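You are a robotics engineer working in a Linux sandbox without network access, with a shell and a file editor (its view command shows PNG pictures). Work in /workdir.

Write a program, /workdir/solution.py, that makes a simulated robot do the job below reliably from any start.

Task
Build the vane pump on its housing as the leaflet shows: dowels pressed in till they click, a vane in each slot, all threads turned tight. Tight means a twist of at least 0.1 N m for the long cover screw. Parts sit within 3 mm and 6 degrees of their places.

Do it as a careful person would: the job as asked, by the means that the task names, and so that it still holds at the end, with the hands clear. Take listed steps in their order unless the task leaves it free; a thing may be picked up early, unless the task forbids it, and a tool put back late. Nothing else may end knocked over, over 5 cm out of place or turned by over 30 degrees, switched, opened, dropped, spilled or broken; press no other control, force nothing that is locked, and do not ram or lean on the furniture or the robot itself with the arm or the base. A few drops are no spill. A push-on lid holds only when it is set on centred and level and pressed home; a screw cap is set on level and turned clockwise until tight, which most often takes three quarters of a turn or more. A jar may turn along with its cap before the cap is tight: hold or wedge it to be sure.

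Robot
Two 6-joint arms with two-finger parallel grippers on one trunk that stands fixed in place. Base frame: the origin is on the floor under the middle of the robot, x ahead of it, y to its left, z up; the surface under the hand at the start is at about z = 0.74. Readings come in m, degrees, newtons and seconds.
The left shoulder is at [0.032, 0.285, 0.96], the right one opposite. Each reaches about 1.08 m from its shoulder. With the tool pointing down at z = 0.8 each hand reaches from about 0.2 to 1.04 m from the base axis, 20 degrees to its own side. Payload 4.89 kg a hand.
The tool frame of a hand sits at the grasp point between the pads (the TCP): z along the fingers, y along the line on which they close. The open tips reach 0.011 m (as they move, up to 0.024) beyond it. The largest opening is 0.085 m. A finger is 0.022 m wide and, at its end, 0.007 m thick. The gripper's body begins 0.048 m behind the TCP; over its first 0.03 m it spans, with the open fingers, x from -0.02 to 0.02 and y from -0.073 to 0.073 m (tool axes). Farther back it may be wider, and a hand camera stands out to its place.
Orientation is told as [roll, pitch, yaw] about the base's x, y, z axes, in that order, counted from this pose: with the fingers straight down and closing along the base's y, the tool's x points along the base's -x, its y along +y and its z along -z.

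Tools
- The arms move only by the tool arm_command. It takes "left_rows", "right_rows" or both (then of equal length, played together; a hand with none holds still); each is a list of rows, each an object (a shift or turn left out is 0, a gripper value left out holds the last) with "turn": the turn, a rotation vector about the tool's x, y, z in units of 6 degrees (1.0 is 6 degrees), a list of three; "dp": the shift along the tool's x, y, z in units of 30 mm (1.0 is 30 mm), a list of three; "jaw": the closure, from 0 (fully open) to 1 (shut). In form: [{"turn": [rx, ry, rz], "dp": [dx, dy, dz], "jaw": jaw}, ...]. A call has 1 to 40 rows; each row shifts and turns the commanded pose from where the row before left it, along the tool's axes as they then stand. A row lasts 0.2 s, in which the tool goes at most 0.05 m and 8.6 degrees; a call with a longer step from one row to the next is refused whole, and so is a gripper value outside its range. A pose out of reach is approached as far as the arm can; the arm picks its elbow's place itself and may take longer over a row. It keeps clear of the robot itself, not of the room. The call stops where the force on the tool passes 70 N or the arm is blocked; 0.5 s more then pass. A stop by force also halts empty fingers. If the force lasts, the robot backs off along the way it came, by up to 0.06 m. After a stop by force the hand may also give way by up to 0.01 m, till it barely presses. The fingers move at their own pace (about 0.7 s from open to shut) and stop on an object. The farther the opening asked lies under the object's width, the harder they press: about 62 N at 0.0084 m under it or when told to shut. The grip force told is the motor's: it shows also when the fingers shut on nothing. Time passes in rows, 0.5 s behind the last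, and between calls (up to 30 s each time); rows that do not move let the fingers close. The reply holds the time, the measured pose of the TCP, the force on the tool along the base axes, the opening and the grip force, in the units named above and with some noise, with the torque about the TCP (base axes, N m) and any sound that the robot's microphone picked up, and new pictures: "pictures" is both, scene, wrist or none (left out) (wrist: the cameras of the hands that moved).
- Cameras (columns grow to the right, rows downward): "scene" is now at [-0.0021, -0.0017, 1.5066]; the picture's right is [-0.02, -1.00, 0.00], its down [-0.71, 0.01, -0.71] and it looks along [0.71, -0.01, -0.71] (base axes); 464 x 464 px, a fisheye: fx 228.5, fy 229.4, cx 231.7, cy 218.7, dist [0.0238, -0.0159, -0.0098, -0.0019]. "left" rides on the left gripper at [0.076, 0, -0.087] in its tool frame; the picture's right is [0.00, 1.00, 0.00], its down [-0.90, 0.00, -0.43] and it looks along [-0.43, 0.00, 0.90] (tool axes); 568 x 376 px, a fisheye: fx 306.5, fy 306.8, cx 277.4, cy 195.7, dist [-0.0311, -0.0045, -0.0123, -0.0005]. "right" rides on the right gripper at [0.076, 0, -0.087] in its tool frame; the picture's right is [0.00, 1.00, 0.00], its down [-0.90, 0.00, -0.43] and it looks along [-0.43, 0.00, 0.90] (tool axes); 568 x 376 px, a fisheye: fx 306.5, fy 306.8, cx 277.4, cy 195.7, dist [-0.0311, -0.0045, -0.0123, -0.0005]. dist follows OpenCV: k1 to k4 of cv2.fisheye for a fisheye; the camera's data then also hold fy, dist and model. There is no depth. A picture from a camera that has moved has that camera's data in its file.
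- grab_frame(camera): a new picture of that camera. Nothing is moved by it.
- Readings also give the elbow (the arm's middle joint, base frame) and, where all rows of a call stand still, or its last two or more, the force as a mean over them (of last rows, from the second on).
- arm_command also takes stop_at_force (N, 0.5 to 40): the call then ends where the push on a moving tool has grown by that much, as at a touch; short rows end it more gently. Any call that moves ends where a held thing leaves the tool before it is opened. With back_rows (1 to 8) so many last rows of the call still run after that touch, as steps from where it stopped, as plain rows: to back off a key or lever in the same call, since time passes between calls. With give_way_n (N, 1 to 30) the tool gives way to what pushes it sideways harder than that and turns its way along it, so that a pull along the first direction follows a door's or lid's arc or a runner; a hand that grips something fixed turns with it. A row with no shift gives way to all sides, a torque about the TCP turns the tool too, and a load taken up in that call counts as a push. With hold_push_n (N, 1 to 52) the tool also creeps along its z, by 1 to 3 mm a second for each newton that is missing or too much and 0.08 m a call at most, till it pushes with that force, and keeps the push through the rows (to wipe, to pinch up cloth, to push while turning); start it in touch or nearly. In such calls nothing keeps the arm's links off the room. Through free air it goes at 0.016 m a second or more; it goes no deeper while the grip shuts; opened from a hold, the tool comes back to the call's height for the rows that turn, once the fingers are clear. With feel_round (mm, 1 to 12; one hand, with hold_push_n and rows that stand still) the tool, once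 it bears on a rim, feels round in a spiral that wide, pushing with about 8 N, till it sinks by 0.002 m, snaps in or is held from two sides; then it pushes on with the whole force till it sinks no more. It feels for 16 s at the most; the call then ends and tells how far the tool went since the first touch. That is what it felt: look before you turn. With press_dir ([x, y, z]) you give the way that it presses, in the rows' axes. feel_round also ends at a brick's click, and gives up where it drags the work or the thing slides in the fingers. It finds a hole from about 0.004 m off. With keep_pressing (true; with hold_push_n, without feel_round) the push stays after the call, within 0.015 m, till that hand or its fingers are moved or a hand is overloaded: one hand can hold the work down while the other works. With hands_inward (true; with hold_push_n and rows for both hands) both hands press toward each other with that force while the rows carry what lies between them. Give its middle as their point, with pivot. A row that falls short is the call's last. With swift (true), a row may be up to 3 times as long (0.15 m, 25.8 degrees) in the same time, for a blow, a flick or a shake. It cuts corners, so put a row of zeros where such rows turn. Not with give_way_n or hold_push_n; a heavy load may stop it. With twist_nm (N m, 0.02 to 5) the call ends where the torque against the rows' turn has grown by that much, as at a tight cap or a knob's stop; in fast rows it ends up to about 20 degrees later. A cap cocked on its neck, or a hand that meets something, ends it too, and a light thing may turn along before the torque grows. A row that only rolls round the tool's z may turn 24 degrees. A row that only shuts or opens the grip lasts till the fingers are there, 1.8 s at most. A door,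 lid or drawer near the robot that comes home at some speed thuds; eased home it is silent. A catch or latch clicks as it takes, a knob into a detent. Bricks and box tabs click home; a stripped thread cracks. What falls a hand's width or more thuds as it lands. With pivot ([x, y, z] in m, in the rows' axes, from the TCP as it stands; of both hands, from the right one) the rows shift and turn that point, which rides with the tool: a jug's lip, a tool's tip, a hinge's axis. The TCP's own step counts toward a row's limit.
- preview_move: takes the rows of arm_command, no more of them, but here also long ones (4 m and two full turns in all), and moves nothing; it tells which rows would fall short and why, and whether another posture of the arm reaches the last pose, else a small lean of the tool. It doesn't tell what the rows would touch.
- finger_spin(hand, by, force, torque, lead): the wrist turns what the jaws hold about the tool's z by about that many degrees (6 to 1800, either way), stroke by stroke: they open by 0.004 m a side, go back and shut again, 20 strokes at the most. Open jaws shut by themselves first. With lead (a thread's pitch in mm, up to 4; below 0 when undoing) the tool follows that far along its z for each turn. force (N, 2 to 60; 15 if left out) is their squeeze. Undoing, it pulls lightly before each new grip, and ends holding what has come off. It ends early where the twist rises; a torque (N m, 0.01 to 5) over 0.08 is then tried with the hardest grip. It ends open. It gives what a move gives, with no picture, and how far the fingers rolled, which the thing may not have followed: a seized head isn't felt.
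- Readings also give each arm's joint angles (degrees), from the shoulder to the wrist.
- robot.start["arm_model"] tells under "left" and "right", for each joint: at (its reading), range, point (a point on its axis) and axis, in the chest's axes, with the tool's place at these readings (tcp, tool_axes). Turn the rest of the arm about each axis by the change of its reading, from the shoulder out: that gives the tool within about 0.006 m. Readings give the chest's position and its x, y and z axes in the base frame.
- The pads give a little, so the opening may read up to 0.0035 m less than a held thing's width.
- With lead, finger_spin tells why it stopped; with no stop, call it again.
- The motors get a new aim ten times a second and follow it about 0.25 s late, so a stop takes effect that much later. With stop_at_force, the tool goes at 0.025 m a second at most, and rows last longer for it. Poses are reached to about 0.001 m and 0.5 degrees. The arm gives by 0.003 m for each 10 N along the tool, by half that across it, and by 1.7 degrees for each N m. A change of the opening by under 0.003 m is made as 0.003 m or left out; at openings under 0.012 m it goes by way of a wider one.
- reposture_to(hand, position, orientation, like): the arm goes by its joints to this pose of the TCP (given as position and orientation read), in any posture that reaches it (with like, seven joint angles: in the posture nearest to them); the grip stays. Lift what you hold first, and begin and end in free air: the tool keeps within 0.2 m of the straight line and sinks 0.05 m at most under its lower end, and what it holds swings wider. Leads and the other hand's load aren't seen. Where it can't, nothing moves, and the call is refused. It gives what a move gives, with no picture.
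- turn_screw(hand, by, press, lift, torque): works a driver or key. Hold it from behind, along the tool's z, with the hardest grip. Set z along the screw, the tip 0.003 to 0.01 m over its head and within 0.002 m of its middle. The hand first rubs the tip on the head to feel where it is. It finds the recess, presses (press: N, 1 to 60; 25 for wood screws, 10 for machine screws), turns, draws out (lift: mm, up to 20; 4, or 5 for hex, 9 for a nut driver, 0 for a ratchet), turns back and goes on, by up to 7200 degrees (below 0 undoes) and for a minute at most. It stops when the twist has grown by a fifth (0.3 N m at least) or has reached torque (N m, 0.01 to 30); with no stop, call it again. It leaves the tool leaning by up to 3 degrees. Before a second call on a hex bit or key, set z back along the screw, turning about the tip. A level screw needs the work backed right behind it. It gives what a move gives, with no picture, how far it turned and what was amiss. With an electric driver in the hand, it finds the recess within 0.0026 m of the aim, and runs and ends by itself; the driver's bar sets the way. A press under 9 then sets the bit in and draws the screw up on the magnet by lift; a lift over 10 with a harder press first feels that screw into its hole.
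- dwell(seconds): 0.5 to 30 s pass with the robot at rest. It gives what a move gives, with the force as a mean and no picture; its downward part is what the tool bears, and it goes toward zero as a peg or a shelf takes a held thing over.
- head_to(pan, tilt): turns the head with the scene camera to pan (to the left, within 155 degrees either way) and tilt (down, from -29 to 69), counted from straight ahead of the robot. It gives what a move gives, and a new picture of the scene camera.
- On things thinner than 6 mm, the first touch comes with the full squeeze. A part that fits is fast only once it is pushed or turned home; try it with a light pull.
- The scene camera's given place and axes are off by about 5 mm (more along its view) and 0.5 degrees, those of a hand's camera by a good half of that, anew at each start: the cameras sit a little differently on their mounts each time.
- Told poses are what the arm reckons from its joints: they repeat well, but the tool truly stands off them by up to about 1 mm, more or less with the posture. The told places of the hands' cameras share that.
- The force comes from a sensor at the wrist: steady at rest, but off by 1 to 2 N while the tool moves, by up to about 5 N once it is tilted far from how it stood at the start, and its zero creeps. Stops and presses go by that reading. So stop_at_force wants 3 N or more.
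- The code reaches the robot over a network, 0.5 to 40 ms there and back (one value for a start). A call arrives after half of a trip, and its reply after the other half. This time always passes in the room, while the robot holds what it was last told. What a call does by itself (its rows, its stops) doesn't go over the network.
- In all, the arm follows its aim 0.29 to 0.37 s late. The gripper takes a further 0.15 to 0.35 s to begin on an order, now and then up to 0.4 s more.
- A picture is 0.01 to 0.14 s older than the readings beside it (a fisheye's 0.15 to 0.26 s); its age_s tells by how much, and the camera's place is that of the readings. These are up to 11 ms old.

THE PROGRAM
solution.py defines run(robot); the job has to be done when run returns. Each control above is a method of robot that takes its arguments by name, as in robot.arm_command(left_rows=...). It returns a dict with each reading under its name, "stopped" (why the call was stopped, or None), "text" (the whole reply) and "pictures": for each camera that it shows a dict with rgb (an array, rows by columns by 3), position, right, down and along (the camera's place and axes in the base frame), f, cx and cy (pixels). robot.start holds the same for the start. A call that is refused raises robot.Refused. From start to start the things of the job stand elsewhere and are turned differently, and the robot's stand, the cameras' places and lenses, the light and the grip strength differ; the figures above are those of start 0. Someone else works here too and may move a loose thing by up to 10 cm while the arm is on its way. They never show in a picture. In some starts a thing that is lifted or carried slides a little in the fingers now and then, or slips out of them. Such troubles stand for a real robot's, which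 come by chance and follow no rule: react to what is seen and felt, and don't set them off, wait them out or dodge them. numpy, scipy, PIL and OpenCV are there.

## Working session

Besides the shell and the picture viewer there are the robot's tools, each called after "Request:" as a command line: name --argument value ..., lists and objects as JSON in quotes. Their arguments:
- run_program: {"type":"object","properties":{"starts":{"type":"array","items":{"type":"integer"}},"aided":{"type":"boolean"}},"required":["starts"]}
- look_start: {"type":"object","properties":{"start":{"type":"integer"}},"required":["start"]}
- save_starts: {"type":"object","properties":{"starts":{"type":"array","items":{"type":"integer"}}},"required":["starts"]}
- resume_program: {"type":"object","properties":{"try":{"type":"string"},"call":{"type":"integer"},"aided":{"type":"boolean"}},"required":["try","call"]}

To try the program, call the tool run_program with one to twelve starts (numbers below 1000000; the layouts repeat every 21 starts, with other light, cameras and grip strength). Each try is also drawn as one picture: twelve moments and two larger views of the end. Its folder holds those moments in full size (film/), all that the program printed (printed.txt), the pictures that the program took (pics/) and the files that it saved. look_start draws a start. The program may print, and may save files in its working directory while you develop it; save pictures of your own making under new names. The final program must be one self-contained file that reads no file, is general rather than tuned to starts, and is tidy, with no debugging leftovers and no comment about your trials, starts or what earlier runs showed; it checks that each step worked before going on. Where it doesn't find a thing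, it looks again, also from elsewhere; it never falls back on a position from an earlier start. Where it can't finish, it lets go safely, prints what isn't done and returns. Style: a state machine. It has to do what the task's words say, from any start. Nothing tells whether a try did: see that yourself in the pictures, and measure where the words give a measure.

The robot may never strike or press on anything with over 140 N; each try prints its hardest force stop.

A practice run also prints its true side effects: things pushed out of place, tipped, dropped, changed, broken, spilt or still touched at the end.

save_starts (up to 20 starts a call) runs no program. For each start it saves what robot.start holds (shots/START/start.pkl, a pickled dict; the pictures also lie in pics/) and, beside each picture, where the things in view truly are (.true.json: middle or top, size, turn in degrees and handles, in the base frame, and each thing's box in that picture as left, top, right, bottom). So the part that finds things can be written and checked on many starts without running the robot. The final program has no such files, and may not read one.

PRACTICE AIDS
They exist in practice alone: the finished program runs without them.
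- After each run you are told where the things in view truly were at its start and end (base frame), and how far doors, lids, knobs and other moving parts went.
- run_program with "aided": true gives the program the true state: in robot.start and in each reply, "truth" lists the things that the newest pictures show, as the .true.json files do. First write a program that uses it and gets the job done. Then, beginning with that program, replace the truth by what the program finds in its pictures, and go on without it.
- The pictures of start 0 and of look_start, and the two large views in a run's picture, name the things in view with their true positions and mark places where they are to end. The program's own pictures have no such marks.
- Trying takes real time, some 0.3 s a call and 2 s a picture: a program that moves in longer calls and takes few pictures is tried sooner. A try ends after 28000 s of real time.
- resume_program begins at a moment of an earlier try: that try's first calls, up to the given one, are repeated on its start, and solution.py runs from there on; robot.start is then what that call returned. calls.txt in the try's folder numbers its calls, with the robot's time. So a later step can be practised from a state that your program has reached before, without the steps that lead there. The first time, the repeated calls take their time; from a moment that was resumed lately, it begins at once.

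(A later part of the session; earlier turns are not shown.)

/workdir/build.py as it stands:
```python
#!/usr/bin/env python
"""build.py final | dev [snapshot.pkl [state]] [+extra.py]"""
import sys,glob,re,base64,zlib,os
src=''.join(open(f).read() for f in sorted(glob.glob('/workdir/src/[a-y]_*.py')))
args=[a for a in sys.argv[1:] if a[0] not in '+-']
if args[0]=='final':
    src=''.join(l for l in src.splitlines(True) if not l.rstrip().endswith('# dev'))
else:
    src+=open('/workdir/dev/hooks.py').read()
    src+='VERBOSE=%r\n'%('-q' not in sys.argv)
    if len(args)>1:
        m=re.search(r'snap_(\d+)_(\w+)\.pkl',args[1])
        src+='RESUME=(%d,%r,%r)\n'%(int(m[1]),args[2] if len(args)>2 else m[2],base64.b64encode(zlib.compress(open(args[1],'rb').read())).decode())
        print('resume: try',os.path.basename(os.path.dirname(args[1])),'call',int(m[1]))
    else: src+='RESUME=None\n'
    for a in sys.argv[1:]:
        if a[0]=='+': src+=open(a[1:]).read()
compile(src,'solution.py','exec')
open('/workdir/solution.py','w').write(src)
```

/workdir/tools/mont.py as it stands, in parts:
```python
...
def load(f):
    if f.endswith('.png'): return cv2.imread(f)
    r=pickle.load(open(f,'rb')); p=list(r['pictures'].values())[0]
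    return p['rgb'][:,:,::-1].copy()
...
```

Request:
run_program --starts '[76,77,78,79,80,81,82,83,84,85,86,87]'

```text
start 76: the program ran to its end; ended at 896 s after 484 calls; force stops 0; side effects: none; picture: runs/070_start76/film.png
truly, at the start (base frame, m): vane pump housing middle [0.867, 0.086, 0.757], turned 19.0 degrees; lip seal middle [0.971, 0.268, 0.744], turned -131.0 degrees; bronze port plate middle [0.77, 0.242, 0.744], turned -76.0 degrees; cam ring middle [0.683, -0.036, 0.75], turned 62.0 degrees; slotted rotor middle [0.787, 0.39, 0.765], turned -170.0 degrees; carbon vane middle [0.84, -0.08, 0.754], turned 0.0 degrees; carbon vane middle [0.84, -0.12, 0.754], turned 0.0 degrees; carbon vane middle [0.84, -0.16, 0.754], turned 0.0 degrees; carbon vane middle [0.88, -0.08, 0.754], turned 0.0 degrees; carbon vane middle [0.88, -0.12, 0.754], turned 0.0 degrees; carbon vane middle [0.88, -0.16, 0.754], turned 0.0 degrees; vane pump cover middle [0.747, -0.206, 0.752], turned 148.0 degrees; stepped dowel middle [0.87, 0.358, 0.776], turned -90.0 degrees; stepped dowel middle [0.87, 0.324, 0.776], turned -90.0 degrees; long cover screw middle [0.87, -0.23, 0.768], turned -90.0 degrees; long cover screw middle [0.87, -0.27, 0.768], turned -90.0 degrees
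truly, at the end (base frame, m): vane pump housing middle [0.689, -0.05, 0.757], turned -92.0 degrees; bronze port plate middle [0.689, -0.05, 0.778], turned -92.0 degrees; cam ring middle [0.689, -0.05, 0.792], turned 88.0 degrees; slotted rotor middle [0.689, -0.05, 0.788], turned 148.0 degrees; carbon vane middle [0.677, -0.042, 0.792], turned -33.0 degrees; carbon vane middle [0.689, -0.064, 0.792], turned 87.0 degrees; carbon vane middle [0.704, -0.042, 0.792], turned 28.0 degrees; vane pump cover middle [0.689, -0.049, 0.814], turned -92.0 degrees; stepped dowel middle [0.706, -0.016, 0.787], turned -123.0 degrees; stepped dowel middle [0.672, -0.083, 0.787], turned -137.0 degrees; long cover screw middle [0.692, -0.087, 0.792], turned -100.0 degrees; long cover screw middle [0.686, -0.013, 0.792], turned -23.0 degrees; electric cross screwdriver middle [0.849, -0.372, 0.899], turned 0.0 degrees; way bar (green end pushed in: it drives in; red: o middle [0.849, -0.376, 0.848], slid to 0.005 (shut -0.005, open 0.005)
truly, parts that move: way bar (green end pushed in: it drives in; red: o slides from -5 (shut) to 5 (open) mm: 5 at the start, 5 to 5 on the way, 5 at the end; electric cross screwdriver shaft turns from 0 (shut) to 360 (open) degrees: 0 at the start, -4395.1 to 0 on the way, -4395.1 at the end
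The pump is built.

start 77: the program ran to its end; ended at 825 s after 432 calls; force stops 0; side effects: none; picture: runs/070_start77/film.png
truly, at the start (base frame, m): vane pump housing middle [0.863, -0.022, 0.757], turned -91.0 degrees; lip seal middle [0.969, 0.159, 0.744], turned 130.0 degrees; bronze port plate middle [0.758, 0.085, 0.744], turned -176.0 degrees; cam ring middle [0.883, 0.129, 0.75], turned 92.0 degrees; slotted rotor middle [0.693, 0.286, 0.765], turned 47.0 degrees; carbon vane middle [0.84, -0.18, 0.754], turned 0.0 degrees; carbon vane middle [0.84, -0.22, 0.754], turned 0.0 degrees; carbon vane middle [0.84, -0.26, 0.754], turned 0.0 degrees; carbon vane middle [0.88, -0.18, 0.754], turned 0.0 degrees; carbon vane middle [0.88, -0.22, 0.754], turned 0.0 degrees; carbon vane middle [0.88, -0.26, 0.754], turned 0.0 degrees; vane pump cover middle [0.681, -0.041, 0.752], turned 132.0 degrees; stepped dowel middle [0.87, 0.258, 0.776], turned -90.0 degrees; stepped dowel middle [0.87, 0.224, 0.776], turned -90.0 degrees; long cover screw middle [0.87, -0.33, 0.768], turned -90.0 degrees; long cover screw middle [0.87, -0.37, 0.768], turned -90.0 degrees
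truly, at the end (base frame, m): vane pump housing middle [0.66, 0.09, 0.757], turned -95.0 degrees; bronze port plate middle [0.66, 0.091, 0.778], turned 85.0 degrees; cam ring middle [0.66, 0.091, 0.792], turned 85.0 degrees; vane pump cover middle [0.66, 0.091, 0.814], turned 85.0 degrees; stepped dowel middle [0.641, 0.058, 0.787], turned -109.0 degrees; stepped dowel middle [0.679, 0.123, 0.787], turned -94.0 degrees; long cover screw middle [0.659, 0.128, 0.792], turned -63.0 degrees; long cover screw middle [0.661, 0.053, 0.792], turned -43.0 degrees; electric cross screwdriver middle [0.85, -0.469, 0.899], turned 0.0 degrees; way bar (green end pushed in: it drives in; red: o middle [0.85, -0.474, 0.849], slid to 0.005 (shut -0.005, open 0.005)
truly, parts that move: way bar (green end pushed in: it drives in; red: o slides from -5 (shut) to 5 (open) mm: 5 at the start, 5 to 5 on the way, 5 at the end; electric cross screwdriver shaft turns from 0 (shut) to 360 (open) degrees: 0 at the start, -4486 to 0 on the way, -4486 at the end
The pump is built.

start 78: the program ran to its end; ended at 935 s after 506 calls; force stops 0; side effects: none; picture: runs/070_start78/film.png
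truly, at the start (base frame, m): vane pump housing middle [0.921, -0.104, 0.757], turned 18.0 degrees; lip seal middle [0.732, -0.165, 0.744], turned 106.0 degrees; bronze port plate middle [0.773, 0.049, 0.744], turned 25.0 degrees; cam ring middle [0.764, 0.21, 0.75], turned -27.0 degrees; slotted rotor middle [0.926, 0.031, 0.765], turned 84.0 degrees; carbon vane middle [0.84, -0.18, 0.754], turned 0.0 degrees; carbon vane middle [0.84, -0.22, 0.754], turned 0.0 degrees; carbon vane middle [0.84, -0.26, 0.754], turned 0.0 degrees; carbon vane middle [0.88, -0.22, 0.754], turned 0.0 degrees; carbon vane middle [0.88, -0.26, 0.754], turned 0.0 degrees; vane pump cover middle [0.991, -0.337, 0.752], turned -66.0 degrees; stepped dowel middle [0.87, 0.258, 0.776], turned -90.0 degrees; stepped dowel middle [0.87, 0.224, 0.776], turned -90.0 degrees; long cover screw middle [0.87, -0.33, 0.768], turned -90.0 degrees; long cover screw middle [0.87, -0.37, 0.768], turned -90.0 degrees; electric cross screwdriver middle [0.85, -0.471, 0.899], turned 0.0 degrees
truly, at the end (base frame, m): vane pump housing middle [0.67, -0.049, 0.757], turned 89.0 degrees; bronze port plate middle [0.67, -0.049, 0.778], turned 89.0 degrees; cam ring middle [0.67, -0.049, 0.792], turned -91.0 degrees; slotted rotor middle [0.67, -0.049, 0.788], turned 89.0 degrees; carbon vane middle [0.657, -0.056, 0.792], turned 29.0 degrees; carbon vane middle [0.658, -0.042, 0.792], turned -31.0 degrees; carbon vane middle [0.67, -0.063, 0.792], turned 89.0 degrees; carbon vane middle [0.683, -0.057, 0.792], turned 149.0 degrees; vane pump cover middle [0.67, -0.049, 0.814], turned 89.0 degrees; stepped dowel middle [0.653, -0.083, 0.787], turned -105.0 degrees; stepped dowel middle [0.686, -0.015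, 0.787], turned -105.0 degrees; long cover screw middle [0.666, -0.012, 0.792], turned -82.0 degrees; long cover screw middle [0.673, -0.086, 0.792], turned -38.0 degrees; electric cross screwdriver middle [0.849, -0.472, 0.899], turned 0.0 degrees; way bar (green end pushed in: it drives in; red: o middle [0.849, -0.476, 0.848], slid to 0.005 (shut -0.005, open 0.005); electric cross screwdriver shaft middle [0.85, -0.47, 0.795], turned to -4379.9 degrees (shut 0.0, open 360.0)
truly, parts that move: way bar (green end pushed in: it drives in; red: o slides from -5 (shut) to 5 (open) mm: 5 at the start, 5 to 5 on the way, 5 at the end; electric cross screwdriver shaft turns from 0 (shut) to 360 (open) degrees: 0 at the start, -4379.9 to 0 on the way, -4379.9 at the end
The pump is built.

start 79: the program ran to its end; ended at 945 s after 500 calls; force stops 0; side effects: none; picture: runs/070_start79/film.png
truly, at the start (base frame, m): vane pump housing middle [0.754, 0.236, 0.757], turned -174.0 degrees; lip seal middle [0.855, -0.048, 0.744], turned -122.0 degrees; bronze port plate middle [0.756, -0.101, 0.744], turned -178.0 degrees; cam ring middle [0.903, 0.059, 0.75], turned 90.0 degrees; slotted rotor middle [1.016, 0.204, 0.765], turned -18.0 degrees; carbon vane middle [0.84, -0.18, 0.754], turned 0.0 degrees; carbon vane middle [0.84, -0.22, 0.754], turned 0.0 degrees; carbon vane middle [0.84, -0.26, 0.754], turned 0.0 degrees; carbon vane middle [0.88, -0.18, 0.754], turned 0.0 degrees; carbon vane middle [0.88, -0.22, 0.754], turned 0.0 degrees; carbon vane middle [0.88, -0.26, 0.754], turned 0.0 degrees; vane pump cover middle [0.763, -0.324, 0.752], turned -152.0 degrees; stepped dowel middle [0.87, 0.258, 0.776], turned -90.0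 degrees; stepped dowel middle [0.87, 0.224, 0.776], turned -90.0 degrees; long cover screw middle [0.87, -0.33, 0.768], turned -90.0 degrees; long cover screw middle [0.87, -0.37, 0.768], turned -90.0 degrees
truly, at the end (base frame, m): vane pump housing middle [0.692, 0.041, 0.757], turned 90.0 degrees; bronze port plate middle [0.692, 0.041, 0.778], turned -90.0 degrees; cam ring middle [0.692, 0.041, 0.792], turned 90.0 degrees; slotted rotor middle [0.692, 0.041, 0.788], turned -30.0 degrees; carbon vane middle [0.68, 0.034, 0.792], turned 30.0 degrees; carbon vane middle [0.68, 0.048, 0.792], turned -30.0 degrees; carbon vane middle [0.692, 0.026, 0.792], turned 90.0 degrees; carbon vane middle [0.692, 0.055, 0.792], turned -90.0 degrees; carbon vane middle [0.704, 0.034, 0.792], turned 150.0 degrees; carbon vane middle [0.705, 0.048, 0.792], turned 30.0 degrees; vane pump cover middle [0.692, 0.04, 0.814], turned -91.0 degrees; stepped dowel middle [0.708, 0.075, 0.787], turned -90.0 degrees; stepped dowel middle [0.676, 0.007, 0.787], turned -104.0 degrees; long cover screw middle [0.696, 0.004, 0.792], turned -72.0 degrees; long cover screw middle [0.688, 0.078, 0.792], turned -38.0 degrees; electric cross screwdriver middle [0.853, -0.469, 0.899], turned 1.0 degrees
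truly, parts that move: way bar (green end pushed in: it drives in; red: o slides from -5 (shut) to 5 (open) mm: 5 at the start, 5 to 5 on the way, 5 at the end; electric cross screwdriver shaft turns from 0 (shut) to 360 (open) degrees: 0 at the start, 0 to 0 on the way, 0 at the end
The pump is built.

start 80: the program ran to its end; ended at 885 s after 476 calls; force stops 0; side effects: none; picture: runs/070_start80/film.png
truly, at the start (base frame, m): vane pump housing middle [0.736, -0.081, 0.757], turned -99.0 degrees; lip seal middle [0.892, 0.009, 0.744], turned 95.0 degrees; bronze port plate middle [0.918, 0.142, 0.744], turned -111.0 degrees; cam ring middle [0.705, 0.281, 0.75], turned -128.0 degrees; slotted rotor middle [0.849, 0.101, 0.765], turned 129.0 degrees; carbon vane middle [0.84, -0.08, 0.754], turned 0.0 degrees; carbon vane middle [0.84, -0.12, 0.754], turned 0.0 degrees; carbon vane middle [0.84, -0.16, 0.754], turned 0.0 degrees; carbon vane middle [0.88, -0.08, 0.754], turned 0.0 degrees; carbon vane middle [0.88, -0.12, 0.754], turned 0.0 degrees; carbon vane middle [0.88, -0.16, 0.754], turned 0.0 degrees; vane pump cover middle [0.742, 0.172, 0.752], turned 7.0 degrees; stepped dowel middle [0.87, 0.358, 0.776], turned -90.0 degrees; stepped dowel middle [0.87, 0.324, 0.776], turned -90.0 degrees; long cover screw middle [0.87, -0.23, 0.768], turned -90.0 degrees; long cover screw middle [0.87, -0.27, 0.768], turned -90.0 degrees
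truly, at the end (base frame, m): vane pump housing middle [0.702, -0.05, 0.757], turned -88.0 degrees; bronze port plate middle [0.702, -0.05, 0.778], turned 92.0 degrees; cam ring middle [0.702, -0.05, 0.792], turned 92.0 degrees; vane pump cover middle [0.702, -0.05, 0.814], turned -88.0 degrees; stepped dowel middle [0.687, -0.084, 0.787], turned -134.0 degrees; stepped dowel middle [0.717, -0.015, 0.787], turned -119.0 degrees; long cover screw middle [0.697, -0.013, 0.792], turned -97.0 degrees; long cover screw middle [0.707, -0.087, 0.792], turned -48.0 degrees; electric cross screwdriver middle [0.852, -0.371, 0.899], turned 1.0 degrees; way bar (green end pushed in: it drives in; red: o middle [0.851, -0.376, 0.848], slid to 0.005 (shut -0.005, open 0.005)
truly, parts that move: way bar (green end pushed in: it drives in; red: o slides from -5 (shut) to 5 (open) mm: 5 at the start, 5 to 5 on the way, 5 at the end; electric cross screwdriver shaft turns from 0 (shut) to 360 (open) degrees: 0 at the start, -4404.6 to 0 on the way, -4404.6 at the end
The pump is built.

start 81: the program ran to its end; ended at 1450 s after 785 calls; force stops 1, the hardest at 465 N; side effects: none; picture: runs/070_start81/film.png
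truly, at the start (base frame, m): vane pump housing middle [0.862, 0.065, 0.757], turned 42.0 degrees; lip seal middle [0.694, -0.126, 0.744], turned -16.0 degrees; bronze port plate middle [0.756, 0.305, 0.744], turned 132.0 degrees; cam ring middle [0.95, 0.273, 0.75], turned -78.0 degrees; slotted rotor middle [1.042, 0.445, 0.765], turned 53.0 degrees; carbon vane middle [0.84, -0.08, 0.754], turned 0.0 degrees; carbon vane middle [0.84, -0.12, 0.754], turned 0.0 degrees; carbon vane middle [0.84, -0.16, 0.754], turned 0.0 degrees; carbon vane middle [0.88, -0.08, 0.754], turned 0.0 degrees; carbon vane middle [0.88, -0.12, 0.754], turned 0.0 degrees; carbon vane middle [0.88, -0.16, 0.754], turned 0.0 degrees; vane pump cover middle [0.694, 0.121, 0.752], turned -106.0 degrees; stepped dowel middle [0.87, 0.358, 0.776], turned -90.0 degrees; stepped dowel middle [0.87, 0.324, 0.776], turned -90.0 degrees; long cover screw middle [0.87, -0.23, 0.768], turned -90.0 degrees; long cover screw middle [0.87, -0.27, 0.768], turned -90.0 degrees
truly, at the end (base frame, m): vane pump housing middle [0.721, -0.029, 0.757], turned -1.0 degrees; bronze port plate middle [0.721, -0.029, 0.778], turned 179.0 degrees; cam ring middle [0.721, -0.029, 0.792], turned -1.0 degrees; slotted rotor middle [0.721, -0.029, 0.788], turned -1.0 degrees; carbon vane middle [0.707, -0.029, 0.792], turned -1.0 degrees; carbon vane middle [0.714, -0.042, 0.792], turned 59.0 degrees; carbon vane middle [0.714, -0.017, 0.792], turned -61.0 degrees; carbon vane middle [0.728, -0.042, 0.792], turned 119.0 degrees; carbon vane middle [0.735, -0.03, 0.792], turned 179.0 degrees; vane pump cover middle [0.721, -0.029, 0.814], turned 179.0 degrees; stepped dowel middle [0.755, -0.046, 0.787],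 turned -147.0 degrees; stepped dowel middle [0.688, -0.013, 0.787], turned 2.0 degrees; long cover screw middle [0.684, -0.033, 0.792], turned -36.0 degrees; electric cross screwdriver middle [0.849, -0.369, 0.899], turned 0.0 degrees; way bar (green end pushed in: it drives in; red: o middle [0.849, -0.374, 0.849], slid to 0.005 (shut -0.005, open 0.005)
truly, parts that move: electric cross screwdriver shaft turns from 0 (shut) to 360 (open) degrees: 0 at the start, -4467.8 to 0 on the way, -4467.8 at the end; way bar (green end pushed in: it drives in; red: o slides from -5 (shut) to 5 (open) mm: 5 at the start, 5 to 5 on the way, 5 at the end
set_seal: the lip seal is not where it was
set_dowel: the dowel has left the fingers
set_dowel: the dowel has left the fingers
stand_up: the dowel does not go in
recover: the left arm was stopped: stopped in row 6 (left hand): the force on the tool passed its limit at 465 N (the readings are from after the stop); the commanded pose is now the measured one
set_dowel: the dowel is not where it was
set_dowel: the dowel is not where it was
The pump is built.

start 82: the program ran to its end; ended at 809 s after 444 calls; force stops 0; side effects: none; picture: runs/070_start82/film.png
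truly, at the start (base frame, m): vane pump housing middle [0.719, -0.4, 0.757], turned 32.0 degrees; lip seal middle [0.873, 0.021, 0.744], turned 100.0 degrees; bronze port plate middle [0.733, 0.085, 0.744], turned 9.0 degrees; cam ring middle [0.925, -0.092, 0.75], turned -162.0 degrees; slotted rotor middle [0.721, 0.27, 0.765], turned 4.0 degrees; carbon vane middle [0.84, -0.27, 0.754], turned 0.0 degrees; carbon vane middle [0.84, -0.31, 0.754], turned 0.0 degrees; carbon vane middle [0.88, -0.27, 0.754], turned 0.0 degrees; carbon vane middle [0.88, -0.31, 0.754], turned 0.0 degrees; vane pump cover middle [0.752, -0.045, 0.752], turned -18.0 degrees; stepped dowel middle [0.87, 0.208, 0.776], turned -90.0 degrees; stepped dowel middle [0.87, 0.174, 0.776], turned -90.0 degrees; long cover screw middle [0.87, -0.38, 0.768], turned -90.0 degrees; long cover screw middle [0.87, -0.42, 0.768], turned -90.0 degrees; electric cross screwdriver middle [0.85, -0.521, 0.899], turned 0.0 degrees; way bar (green end pushed in: it drives in; red: o middle [0.85, -0.526, 0.848], slid to 0.005 (shut -0.005, open 0.005)
truly, at the end (base frame, m): vane pump housing middle [0.672, -0.142, 0.757], turned 87.0 degrees; bronze port plate middle [0.672, -0.142, 0.778], turned 87.0 degrees; cam ring middle [0.672, -0.142, 0.792], turned -93.0 degrees; vane pump cover middle [0.672, -0.142, 0.814], turned -93.0 degrees; stepped dowel middle [0.654, -0.175, 0.787], turned -121.0 degrees; stepped dowel middle [0.69, -0.109, 0.787], turned -105.0 degrees; long cover screw middle [0.67, -0.105, 0.792], turned -85.0 degrees; long cover screw middle [0.674, -0.179, 0.792], turned -58.0 degrees; electric cross screwdriver middle [0.852, -0.523, 0.899], turned 1.0 degrees; way bar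 (green end pushed in: it drives in; red: o middle [0.851, -0.526, 0.848], slid to 0.005 (shut -0.005, open 0.005)
truly, parts that move: way bar (green end pushed in: it drives in; red: o slides from -5 (shut) to 5 (open) mm: 5 at the start, 5 to 5 on the way, 5 at the end; electric cross screwdriver shaft turns from 0 (shut) to 360 (open) degrees: 0 at the start, -4487.2 to 0 on the way, -4487.2 at the end
The pump is built.

start 83: the program ran to its end; ended at 1019 s after 520 calls; force stops 0; side effects: none; picture: runs/070_start83/film.png
truly, at the start (base frame, m): vane pump housing middle [0.929, 0.07, 0.757], turned 4.0 degrees; lip seal middle [0.748, 0.187, 0.744], turned 177.0 degrees; bronze port plate middle [0.78, 0.059, 0.744], turned -132.0 degrees; cam ring middle [0.787, -0.112, 0.75], turned 170.0 degrees; slotted rotor middle [0.804, 0.278, 0.761], turned 86.0 degrees; carbon vane middle [0.84, -0.23, 0.754], turned 0.0 degrees; carbon vane middle [0.84, -0.27, 0.754], turned 0.0 degrees; carbon vane middle [0.84, -0.31, 0.754], turned 0.0 degrees; carbon vane middle [0.88, -0.23, 0.754], turned 0.0 degrees; carbon vane middle [0.88, -0.27, 0.754], turned 0.0 degrees; carbon vane middle [0.88, -0.31, 0.754], turned 0.0 degrees; vane pump cover middle [0.724, -0.318, 0.752], turned 39.0 degrees; stepped dowel middle [0.87, 0.208, 0.776], turned -90.0 degrees; stepped dowel middle [0.87, 0.174, 0.776], turned -90.0 degrees; long cover screw middle [0.87, -0.38, 0.768], turned -90.0 degrees; long cover screw middle [0.87, -0.42, 0.768], turned -90.0 degrees
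truly, at the end (base frame, m): vane pump housing middle [0.671, -0.051, 0.757], turned -91.0 degrees; bronze port plate middle [0.671, -0.051, 0.778], turned -91.0 degrees; cam ring middle [0.671, -0.051, 0.792], turned -91.0 degrees; slotted rotor middle [0.671, -0.051, 0.788], turned 87.0 degrees; carbon vane middle [0.658, -0.057, 0.792], turned 27.0 degrees; carbon vane middle [0.659, -0.043, 0.792], turned -34.0 degrees; carbon vane middle [0.67, -0.065, 0.792], turned 86.0 degrees; carbon vane middle [0.684, -0.059, 0.792], turned 147.0 degrees; carbon vane middle [0.685, -0.043, 0.792], turned 27.0 degrees; vane pump cover middle [0.671, -0.051, 0.814], turned 89.0 degrees; stepped dowel middle [0.687, -0.017, 0.787], turned -102.0 degrees; stepped dowel middle [0.655, -0.085, 0.787], turned -105.0 degrees; long cover screw middle [0.674, -0.088, 0.792], turned -85.0 degrees; long cover screw middle [0.667, -0.014, 0.792], turned -38.0 degrees; electric cross screwdriver middle [0.853, -0.522, 0.899], turned 1.0 degrees; way bar (green end pushed in: it drives in; red: o middle [0.852, -0.526, 0.848], slid to 0.005 (shut -0.005, open 0.005)
truly, parts that move: electric cross screwdriver shaft turns from 0 (shut) to 360 (open) degrees: 0 at the start, -4485.2 to 0 on the way, -4485.2 at the end; way bar (green end pushed in: it drives in; red: o slides from -5 (shut) to 5 (open) mm: 5 at the start, 5 to 5 on the way, 5 at the end
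The pump is built.

start 84: the program ran to its end; ended at 1138 s after 590 calls; force stops 0; side effects: none; picture: runs/070_start84/film.png
truly, at the start (base frame, m): vane pump housing middle [0.76, -0.256, 0.757], turned -158.0 degrees; lip seal middle [0.979, 0.449, 0.744], turned 163.0 degrees; bronze port plate middle [0.737, 0.361, 0.744], turned -107.0 degrees; cam ring middle [0.747, -0.01, 0.75], turned -33.0 degrees; slotted rotor middle [0.715, 0.138, 0.765], turned 98.0 degrees; carbon vane middle [0.84, -0.16, 0.754], turned 0.0 degrees; carbon vane middle [0.88, -0.12, 0.754], turned 0.0 degrees; vane pump cover middle [0.838, 0.147, 0.752], turned -127.0 degrees; stepped dowel middle [0.87, 0.358, 0.776], turned -90.0 degrees; stepped dowel middle [0.87, 0.324, 0.776], turned -90.0 degrees; long cover screw middle [0.87, -0.23, 0.768], turned -90.0 degrees; long cover screw middle [0.87, -0.27, 0.768], turned -90.0 degrees; electric cross screwdriver middle [0.85, -0.371, 0.899], turned 0.0 degrees; way bar (green end pushed in: it drives in; red: o middle [0.85, -0.376, 0.848], slid to 0.005 (shut -0.005, open 0.005); electric cross screwdriver shaft middle [0.85, -0.37, 0.795], turned to 0.0 degrees (shut 0.0, open 360.0)
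truly, at the end (base frame, m): vane pump housing middle [0.68, -0.121, 0.757], turned -90.0 degrees; bronze port plate middle [0.68, -0.121, 0.778], turned 90.0 degrees; cam ring middle [0.68, -0.121, 0.792], turned -90.0 degrees; vane pump cover middle [0.68, -0.121, 0.814], turned 90.0 degrees; stepped dowel middle [0.664, -0.155, 0.787], turned -136.0 degrees; stepped dowel middle [0.696, -0.087, 0.787], turned -136.0 degrees; long cover screw middle [0.676, -0.084, 0.792], turned -102.0 degrees; long cover screw middle [0.684, -0.158, 0.792], turned -42.0 degrees; electric cross screwdriver middle [0.852, -0.373, 0.899], turned 0.0 degrees; way bar (green end pushed in: it drives in; red: o middle [0.851, -0.377, 0.848], slid to 0.005 (shut -0.005, open 0.005)
truly, parts that move: way bar (green end pushed in: it drives in; red: o slides from -5 (shut) to 5 (open) mm: 5 at the start, 5 to 5 on the way, 5 at the end; electric cross screwdriver shaft turns from 0 (shut) to 360 (open) degrees: 0 at the start, -4384.5 to 0 on the way, -4384.5 at the end
set_plate: the port plate has left the fingers
set_vane: the vane has left the fingers
set_vane: the vane has left the fingers
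set_vane: the vane has left the fingers
The pump is built.

start 85: the program ran to its end; ended at 881 s after 466 calls; force stops 0; side effects: none; picture: runs/070_start85/film.png
truly, at the start (base frame, m): vane pump housing middle [0.714, 0.054, 0.757], turned 23.0 degrees; lip seal middle [0.947, 0.214, 0.744], turned -56.0 degrees; bronze port plate middle [0.783, 0.338, 0.744], turned 126.0 degrees; cam ring middle [0.931, 0.05, 0.75], turned -85.0 degrees; slotted rotor middle [0.822, 0.218, 0.765], turned 171.0 degrees; carbon vane middle [0.84, -0.13, 0.754], turned 0.0 degrees; carbon vane middle [0.84, -0.17, 0.754], turned 0.0 degrees; carbon vane middle [0.84, -0.21, 0.754], turned 0.0 degrees; carbon vane middle [0.88, -0.13, 0.754], turned 0.0 degrees; carbon vane middle [0.88, -0.17, 0.754], turned 0.0 degrees; carbon vane middle [0.88, -0.21, 0.754], turned 0.0 degrees; vane pump cover middle [0.747, -0.272, 0.752], turned -33.0 degrees; stepped dowel middle [0.87, 0.308, 0.776], turned -90.0 degrees; stepped dowel middle [0.87, 0.274, 0.776], turned -90.0 degrees; long cover screw middle [0.87, -0.28, 0.768], turned -90.0 degrees; long cover screw middle [0.87, -0.32, 0.768], turned -90.0 degrees
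truly, at the end (base frame, m): vane pump housing middle [0.701, -0.051, 0.757], turned 90.0 degrees; bronze port plate middle [0.701, -0.051, 0.778], turned 90.0 degrees; cam ring middle [0.701, -0.051, 0.792], turned -90.0 degrees; slotted rotor middle [0.702, -0.051, 0.788], turned 150.0 degrees; carbon vane middle [0.689, -0.058, 0.792], turned 30.0 degrees; carbon vane middle [0.702, -0.036, 0.792], turned -90.0 degrees; carbon vane middle [0.714, -0.058, 0.792], turned 150.0 degrees; vane pump cover middle [0.702, -0.05, 0.814], turned 89.0 degrees; stepped dowel middle [0.685, -0.085, 0.788], turned -136.0 degrees; stepped dowel middle [0.718, -0.017, 0.787], turned -105.0 degrees; long cover screw middle [0.698, -0.014, 0.792], turned -103.0 degrees; long cover screw middle [0.705, -0.088, 0.792], turned -52.0 degrees; electric cross screwdriver middle [0.853, -0.422, 0.899], turned 1.0 degrees; way bar (green end pushed in: it drives in; red: o middle [0.852, -0.426, 0.848], slid to 0.005 (shut -0.005, open 0.005)
truly, parts that move: way bar (green end pushed in: it drives in; red: o slides from -5 (shut) to 5 (open) mm: 5 at the start, 5 to 5 on the way, 5 at the end; electric cross screwdriver shaft turns from 0 (shut) to 360 (open) degrees: 0 at the start, -4394.7 to 0 on the way, -4394.7 at the end
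The pump is built.

start 86: the program ran to its end; ended at 892 s after 460 calls; force stops 0; side effects: none; picture: runs/070_start86/film.png
truly, at the start (base frame, m): vane pump housing middle [0.736, 0.171, 0.757], turned -129.0 degrees; lip seal middle [0.932, 0.436, 0.744], turned -51.0 degrees; bronze port plate middle [0.749, 0.419, 0.744], turned -26.0 degrees; cam ring middle [0.91, 0.226, 0.75], turned 51.0 degrees; slotted rotor middle [0.805, 0.308, 0.765], turned 17.0 degrees; carbon vane middle [0.84, -0.03, 0.754], turned 0.0 degrees; carbon vane middle [0.84, -0.07, 0.754], turned 0.0 degrees; carbon vane middle [0.84, -0.11, 0.754], turned 0.0 degrees; carbon vane middle [0.88, -0.03, 0.754], turned 0.0 degrees; carbon vane middle [0.88, -0.07, 0.754], turned 0.0 degrees; carbon vane middle [0.88, -0.11, 0.754], turned 0.0 degrees; vane pump cover middle [0.683, -0.135, 0.752], turned -85.0 degrees; stepped dowel middle [0.87, 0.408, 0.776], turned -90.0 degrees; stepped dowel middle [0.87, 0.374, 0.776], turned -90.0 degrees; long cover screw middle [0.87, -0.18, 0.768], turned -90.0 degrees; long cover screw middle [0.87, -0.22, 0.768], turned -90.0 degrees
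truly, at the end (base frame, m): vane pump housing middle [0.69, 0.031, 0.757], turned 89.0 degrees; bronze port plate middle [0.691, 0.031, 0.778], turned -91.0 degrees; cam ring middle [0.691, 0.031, 0.792], turned -91.0 degrees; vane pump cover middle [0.691, 0.031, 0.814], turned -91.0 degrees; stepped dowel middle [0.707, 0.065, 0.787], turned -121.0 degrees; stepped dowel middle [0.674, -0.003, 0.787], turned -122.0 degrees; long cover screw middle [0.694, -0.006, 0.792], turned -100.0 degrees; long cover screw middle [0.687, 0.068, 0.792], turned -37.0 degrees; electric cross screwdriver middle [0.852, -0.322, 0.899], turned 1.0 degrees; way bar (green end pushed in: it drives in; red: o middle [0.851, -0.326, 0.848], slid to 0.005 (shut -0.005, open 0.005); electric cross screwdriver shaft middle [0.85, -0.32, 0.795], turned to -4418.7 degrees (shut 0.0, open 360.0)
truly, parts that move: way bar (green end pushed in: it drives in; red: o slides from -5 (shut) to 5 (open) mm: 5 at the start, 5 to 5 on the way, 5 at the end; electric cross screwdriver shaft turns from 0 (shut) to 360 (open) degrees: 0 at the start, -4418.7 to 0 on the way, -4418.7 at the end
The pump is built.

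start 87: the program ran to its end; ended at 851 s after 452 calls; force stops 0; side effects: none; picture: runs/070_start87/film.png
truly, at the start (base frame, m): vane pump housing middle [0.809, 0.035, 0.757], turned 125.0 degrees; lip seal middle [0.947, 0.083, 0.744], turned 124.0 degrees; bronze port plate middle [0.942, 0.229, 0.744], turned 95.0 degrees; cam ring middle [0.675, 0.291, 0.75], turned 22.0 degrees; slotted rotor middle [0.71, 0.17, 0.765], turned 32.0 degrees; carbon vane middle [0.84, -0.08, 0.754], turned 0.0 degrees; carbon vane middle [0.84, -0.12, 0.754], turned 0.0 degrees; carbon vane middle [0.84, -0.16, 0.754], turned 0.0 degrees; carbon vane middle [0.88, -0.08, 0.754], turned 0.0 degrees; carbon vane middle [0.88, -0.12, 0.754], turned 0.0 degrees; carbon vane middle [0.88, -0.16, 0.754], turned 0.0 degrees; vane pump cover middle [0.685, -0.141, 0.752], turned -23.0 degrees; stepped dowel middle [0.87, 0.358, 0.776], turned -90.0 degrees; stepped dowel middle [0.87, 0.324, 0.776], turned -90.0 degrees; long cover screw middle [0.87, -0.23, 0.768], turned -90.0 degrees; long cover screw middle [0.87, -0.27, 0.768], turned -90.0 degrees
truly, at the end (base frame, m): vane pump housing middle [0.7, 0.01, 0.757], turned 89.0 degrees; bronze port plate middle [0.7, 0.01, 0.778], turned 89.0 degrees; cam ring middle [0.7, 0.01, 0.792], turned -91.0 degrees; vane pump cover middle [0.7, 0.011, 0.814], turned -91.0 degrees; stepped dowel middle [0.684, -0.023, 0.787], turned -121.0 degrees; stepped dowel middle [0.716, 0.044, 0.787], turned -121.0 degrees; long cover screw middle [0.696, 0.047, 0.792], turned -98.0 degrees; long cover screw middle [0.704, -0.027, 0.792], turned -29.0 degrees; electric cross screwdriver middle [0.849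, -0.368, 0.899], turned 0.0 degrees; way bar (green end pushed in: it drives in; red: o middle [0.849, -0.374, 0.849], slid to 0.005 (shut -0.005, open 0.005)
truly, parts that move: way bar (green end pushed in: it drives in; red: o slides from -5 (shut) to 5 (open) mm: 5 at the start, 5 to 5 on the way, 5 at the end; electric cross screwdriver shaft turns from 0 (shut) to 360 (open) degrees: 0 at the start, -4484.5 to 0 on the way, -4484.5 at the end
The pump is built.
```

```bash
cd /workdir; sed -n 125,330p runs/070_start81/calls.txt | awk '{printf "%s:%s:%s ", $1,$2,substr($4,1,1)} END{print ""}' | fold -w 200; ls runs/070_start81; ls runs/070_start81/pics | grep png | tr '\n' ' ' | cut -c1-2500; ./build.py dev -q
```

```text
125:233.3:a 126:234.5:a 127:236.5:a 128:238.7:a 129:238.7:g 130:240.4:a 131:240.4:g 132:242.3:a 133:244.1:a 134:245.9:a 135:247.9:a 136:265.1:a 137:267.3:a 138:268.6:a 139:270.6:a 140:272.2:a 141:272.
2:g 142:274.0:a 143:275.8:a 144:278.5:a 145:279.9:a 146:281.3:a 147:283.1:a 148:284.9:a 149:286.7:a 150:289.0:a 151:291.2:a 152:293.4:a 153:295.1:a 154:299.0:a 155:302.4:a 156:302.4:g 157:303.9:a 158:
303.9:g 159:305.7:a 160:307.9:a 161:309.4:a 162:311.4:a 163:313.5:a 164:316.9:a 165:317.0:g 166:320.2:a 167:320.2:g 168:323.6:a 169:323.7:g 170:332.5:a 171:332.5:g 172:335.8:a 173:335.8:g 174:339.2:a 
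175:339.2:g 176:346.4:a 177:348.5:a 178:349.9:a 179:351.3:a 180:353.3:a 181:359.1:a 182:359.2:g 183:361.0:a 184:362.8:a 185:364.6:a 186:367.2:a 187:368.4:a 188:370.6:a 189:373.3:a 190:373.4:g 191:374.
8:a 192:374.8:g 193:376.6:a 194:378.4:a 195:380.7:a 196:382.1:a 197:384.1:a 198:385.4:a 199:388.7:a 200:388.7:g 201:391.9:a 202:391.9:g 203:395.4:a 204:395.4:g 205:405.2:a 206:405.2:g 207:408.4:a 208:
408.4:g 209:411.9:a 210:411.9:g 211:415.6:a 212:417.6:a 213:419.0:a 214:420.8:a 215:422.8:a 216:426.9:a 217:426.9:g 218:428.7:a 219:430.5:a 220:432.3:a 221:434.1:a 222:435.9:a 223:437.8:a 224:439.6:a 
225:440.9:a 226:440.9:g 227:443.1:a 228:445.4:a 229:446.8:a 230:448.6:a 231:450.4:a 232:452.2:a 233:454.0:a 234:454.0:g 235:456.2:a 236:458.4:a 237:459.9:a 238:461.7:a 239:462.9:a 240:463.0:g 241:465.
2:a 242:467.4:a 243:468.8:a 244:470.6:a 245:472.4:a 246:474.2:a 247:476.1:a 248:477.6:a 249:477.6:g 250:479.9:a 251:482.1:a 252:483.5:a 253:485.3:a 254:487.1:a 255:488.9:a 256:490.7:a 257:492.5:a 258:
494.3:a 259:494.3:g 260:496.5:a 261:498.7:a 262:500.1:a 263:501.9:a 264:503.8:a 265:505.6:a 266:507.1:a 267:507.1:g 268:509.4:a 269:511.6:a 270:513.0:a 271:514.8:a 272:516.3:a 273:516.3:g 274:518.5:a 
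275:520.8:a 276:522.2:a 277:524.0:a 278:525.5:a 279:525.5:g 280:527.8:a 281:530.0:a 282:531.6:a 283:533.4:a 284:534.8:a 285:534.8:g 286:536.7:a 287:538.3:a 288:538.4:g 289:540.6:a 290:542.8:a 291:544.
4:a 292:546.2:a 293:548.0:a 294:549.8:a 295:549.8:g 296:552.1:a 297:554.3:a 298:555.7:a 299:557.5:a 300:559.3:a 301:561.1:a 302:563.0:a 303:563.0:g 304:565.2:a 305:567.5:a 306:568.9:a 307:570.7:a 308:
572.5:a 309:573.7:a 310:573.7:g 311:576.0:a 312:578.2:a 313:579.6:a 314:581.4:a 315:583.2:a 316:585.0:a 317:586.8:a 318:588.6:a 319:590.4:a 320:592.0:a 321:592.0:g 322:594.3:a 323:596.5:a 324:597.9:a 
325:599.7:a 326:601.5:a 327:603.3:a 328:605.4:a 329:609.6:a 330:615.3:a 
calls.txt
film
film.png
pics
printed.txt
solution.py
000_left.png 000_right.png 000_scene.png 005_left.png 007_left.png 009_left.png 012_left.png 014_left.png 016_left.png 020_right.png 022_right.png 025_right.png 027_right.png 029_right.png 032_right.png 037_left.png 039_left.png 042_left.png 044_left.png 047_left.png 050_left.png 052_left.png 055_left.png 067_right.png 070_right.png 072_right.png 074_right.png 077_right.png 079_right.png 082_right.png 084_right.png 093_left.png 095_left.png 108_left.png 111_right.png 114_right.png 117_left.png 119_left.png 122_left.png 124_left.png 126_left.png 128_left.png 132_right.png 134_right.png 136_right.png 138_right.png 140_right.png 142_right.png 147_right.png 149_right.png 155_right.png 157_right.png 169_right.png 186_left.png 188_left.png 196_left.png 198_left.png 200_left.png 203_left.png 205_left.png 207_left.png 215_left.png 224_left.png 226_left.png 234_left.png 237_left.png 239_left.png 241_left.png 243_left.png 245_left.png 253_left.png 263_left.png 271_left.png 278_left.png 287_left.png 298_left.png 306_left.png 313_left.png 319_left.png 325_left.png 328_left.png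 336_left.png 344_left.png 352_left.png 363_left.png 378_left.png 380_left.png 382_left.png 385_left.png 387_left.png 389_left.png 396_left.png 408_left.png 410_left.png 416_left.png 418_left.png 423_left.png 444_left.png 446_left.png 449_left.png 452_left.png 454_left.png 456_left.png 458_left.png 460_left.png 463_right.png 465_right.png 467_right.png 469_right.png 471_right.png 473_right.png 477_left.png 479_left.png 481_left.png 483_left.png 485_left.png 487_left.png 489_left.png 491_left.png 501_left.png 513_left.png 515_left.png 520_left.png 522_left.png 533_left.png 535_left.png 541_left.png 543_left.png 555_left.png 557_left.png 559_left.png 567_left.png 569_left.png 580_left.png 582_left.png 585_left.png 593_left.png 595_left.png 604_left.png 607_right.png 609_right.png 616_right.png 618_right.png 627_right.png 629_right.png 631_right.png 637_right.png 639_right.png 648_right.png 650_right.png 652_right.png 659_right.png 661_right.png 667_right.png 669_right.png 671_right.png 677_right.png 679_right.png 690_right.png 693_right.png 695_right.png 701_right.png 703_right.png 709_right.png 711_right.png 713_right.png 719_right.png 721_right.png 724_right.png 731_right.png 744_right.png 746_right.png 748_right.png 753_right.png 755_right.png 763_right.png 765_right.png 767_right.png 775_right.png 777_right.png 785_right.png 787_right.png 793_right.png 795_right.png 801_right.png 803_right.png 
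```

Request:
run_program --starts '[81]' --aided true

```text
start 81: the program ran to its end; ended at 866 s after 495 calls; force stops 0; side effects: none; picture: runs/071_start81/film.png
truly, at the start (base frame, m): vane pump housing middle [0.862, 0.065, 0.757], turned 42.0 degrees; lip seal middle [0.694, -0.126, 0.744], turned -16.0 degrees; bronze port plate middle [0.756, 0.305, 0.744], turned 132.0 degrees; cam ring middle [0.95, 0.273, 0.75], turned -78.0 degrees; slotted rotor middle [1.042, 0.445, 0.765], turned 53.0 degrees; carbon vane middle [0.84, -0.08, 0.754], turned 0.0 degrees; carbon vane middle [0.84, -0.12, 0.754], turned 0.0 degrees; carbon vane middle [0.84, -0.16, 0.754], turned 0.0 degrees; carbon vane middle [0.88, -0.08, 0.754], turned 0.0 degrees; carbon vane middle [0.88, -0.12, 0.754], turned 0.0 degrees; carbon vane middle [0.88, -0.16, 0.754], turned 0.0 degrees; vane pump cover middle [0.694, 0.121, 0.752], turned -106.0 degrees; stepped dowel middle [0.87, 0.358, 0.776], turned -90.0 degrees; stepped dowel middle [0.87, 0.324, 0.776], turned -90.0 degrees; long cover screw middle [0.87, -0.23, 0.768], turned -90.0 degrees; long cover screw middle [0.87, -0.27, 0.768], turned -90.0 degrees
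truly, at the end (base frame, m): vane pump housing middle [0.711, -0.029, 0.757], turned -1.0 degrees; bronze port plate middle [0.711, -0.029, 0.778], turned 179.0 degrees; cam ring middle [0.711, -0.029, 0.792], turned -1.0 degrees; slotted rotor middle [0.711, -0.029, 0.788], turned -2.0 degrees; carbon vane middle [0.697, -0.029, 0.792], turned -2.0 degrees; carbon vane middle [0.704, -0.041, 0.792], turned 58.0 degrees; carbon vane middle [0.705, -0.016, 0.792], turned -61.0 degrees; carbon vane middle [0.718, -0.042, 0.792], turned 117.0 degrees; carbon vane middle [0.726, -0.03, 0.792], turned 178.0 degrees; vane pump cover middle [0.712, -0.029, 0.814], turned 179.0 degrees; stepped dowel middle [0.678, -0.013, 0.787], turned -123.0 degrees; stepped dowel middle [0.745, -0.046, 0.787], turned -126.0 degrees; long cover screw middle [0.748, -0.026, 0.792], turned -101.0 degrees; long cover screw middle [0.674, -0.033, 0.792], turned -40.0 degrees; electric cross screwdriver middle [0.851, -0.372, 0.899], turned 0.0 degrees; way bar (green end pushed in: it drives in; red: o middle [0.851, -0.376, 0.848], slid to 0.005 (shut -0.005, open 0.005)
truly, parts that move: electric cross screwdriver shaft turns from 0 (shut) to 360 (open) degrees: 0 at the start, -4395.6 to 0 on the way, -4395.6 at the end; way bar (green end pushed in: it drives in; red: o slides from -5 (shut) to 5 (open) mm: 5 at the start, 5 to 5 on the way, 5 at the end
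The pump is built.
```

```bash
cd /workdir && sed -n 325,345p runs/070_start81/calls.txt | tr '\n' ';'; echo; python3 - <<'EOF'
import cv2,numpy as np,json,glob,os
D='runs/070_start81/pics/'
calls=[l.split() for l in open('runs/070_start81/calls.txt') if l[0].isdigit()]
grabs=[c[0] for c in calls if c[3]=='grab_frame']
pics=sorted(glob.glob(D+'*.png'))[3:]
print(len(grabs),len(pics))
sel=[]
for c,p in zip(grabs,pics):
    if 150<int(c)<350:
        j=json.load(open(p[:-4]+'.json'))
        print(c,os.path.basename(p),np.round(np.array(j['position'])*1000),np.round(j['along'],2),end=' | ')
        if c in '156 158 182 190 192 217 226 234 249 285 288 321'.split(): 
            im=cv2.imread(p); cv2.putText(im,c,(5,25),0,.8,(0,255,255),2); sel.append(cv2.resize(im,None,fx=.8,fy=.8))
cv2.imwrite('view/s81.png',np.vstack([np.hstack(sel[i:i+3]) for i in range(0,12,3)]))
EOF
```

```text
325 599.7 s arm_command;326 601.5 s arm_command;327 603.3 s arm_command;328 605.4 s arm_command;329 609.6 s arm_command;330 615.3 s arm_command;331 616.7 s arm_command;332 618.7 s arm_command;333 622.7 s arm_command;334 626.2 s arm_command;335 626.2 s grab_frame;336 629.6 s arm_command;337 629.6 s grab_frame;338 633.0 s arm_command;339 633.1 s grab_frame;340 642.4 s arm_command;341 642.5 s grab_frame;342 645.7 s arm_command;343 645.7 s grab_frame;344 649.1 s arm_command;345 649.1 s grab_frame;
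192 192
156 186_left.png [796. 309. 948.] [ 0.42  0.08 -0.9 ] | 158 188_left.png [795. 311. 917.] [ 0.42  0.08 -0.9 ] | 165 196_left.png [ 779.   77. 1041.] [ 0.01 -0.43 -0.9 ] | 167 198_left.png [ 745.   53. 1042.] [ 0.41 -0.13 -0.9 ] | 169 200_left.png [ 758.   12. 1041.] [ 0.26  0.34 -0.9 ] | 171 203_left.png [789. 117. 883.] [ 0.03 -0.43 -0.9 ] | 173 205_left.png [756.  91. 884.] [ 0.41 -0.11 -0.9 ] | 175 207_left.png [770.  52. 883.] [ 0.25  0.35 -0.9 ] | 182 215_left.png [731. 324. 850.] [ 0.95  0.   -0.32] | 190 224_left.png [794. 324. 948.] [ 0.43  0.   -0.9 ] | 192 226_left.png [794. 324. 917.] [ 0.43  0.   -0.9 ] | 200 234_left.png [ 819.  228. 1042.] [ 0.1  -0.42 -0.9 ] | 202 237_left.png [ 792.  197. 1042.] [ 0.42 -0.05 -0.91] | 204 239_left.png [ 811.  162. 1042.] [ 0.19  0.38 -0.9 ] | 206 241_left.png [827. 290. 884.] [ 0.13 -0.41 -0.9 ] | 208 243_left.png [802. 258. 884.] [ 0.43 -0.02 -0.9 ] | 210 245_left.png [825. 223. 884.] [ 0.16  0.4  -0.9 ] | 217 253_left.png [877. 356. 951.] [-0.09 -0.34 -0.94] | 226 263_left.png [878. 355. 917.] [-0.09 -0.34 -0.94] | 234 271_left.png [878. 355. 915.] [-0.09 -0.34 -0.94] | 240 278_left.png [878. 354. 919.] [-0.09 -0.34 -0.94] | 249 287_left.png [878. 356. 917.] [-0.09 -0.34 -0.94] | 259 298_left.png [876. 354. 915.] [-0.09 -0.34 -0.94] | 267 306_left.png [879. 354. 917.] [-0.09 -0.34 -0.94] | 273 313_left.png [878. 357. 917.] [-0.09 -0.34 -0.94] | 279 319_left.png [877. 353. 914.] [-0.09 -0.34 -0.94] | 285 325_left.png [877. 354. 951.] [-0.09 -0.34 -0.94] | 288 328_left.png [878. 355. 916.] [-0.09 -0.34 -0.94] | 295 336_left.png [878. 355. 915.] [-0.1  -0.34 -0.94] | 303 344_left.png [877. 354. 915.] [-0.09 -0.34 -0.94] | 310 352_left.png [878. 356. 917.] [-0.09 -0.34 -0.94] | 321 363_left.png [876. 355. 917.] [-0.09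 -0.34 -0.94] | 335 378_left.png [ 831.  256. 1041.] [ 0.11 -0.42 -0.9 ] | 337 380_left.png [ 804.  224. 1042.] [ 0.43 -0.04 -0.9 ] | 339 382_left.png [ 826.  188. 1041.] [ 0.17  0.39 -0.9 ] | 341 385_left.png [806. 355. 884.] [ 0.16 -0.4  -0.9 ] | 343 387_left.png [789. 321. 914.] [ 0.43  0.02 -0.9 ] | 345 389_left.png [811. 291. 914.] [ 0.13  0.41 -0.9 ] | 
```

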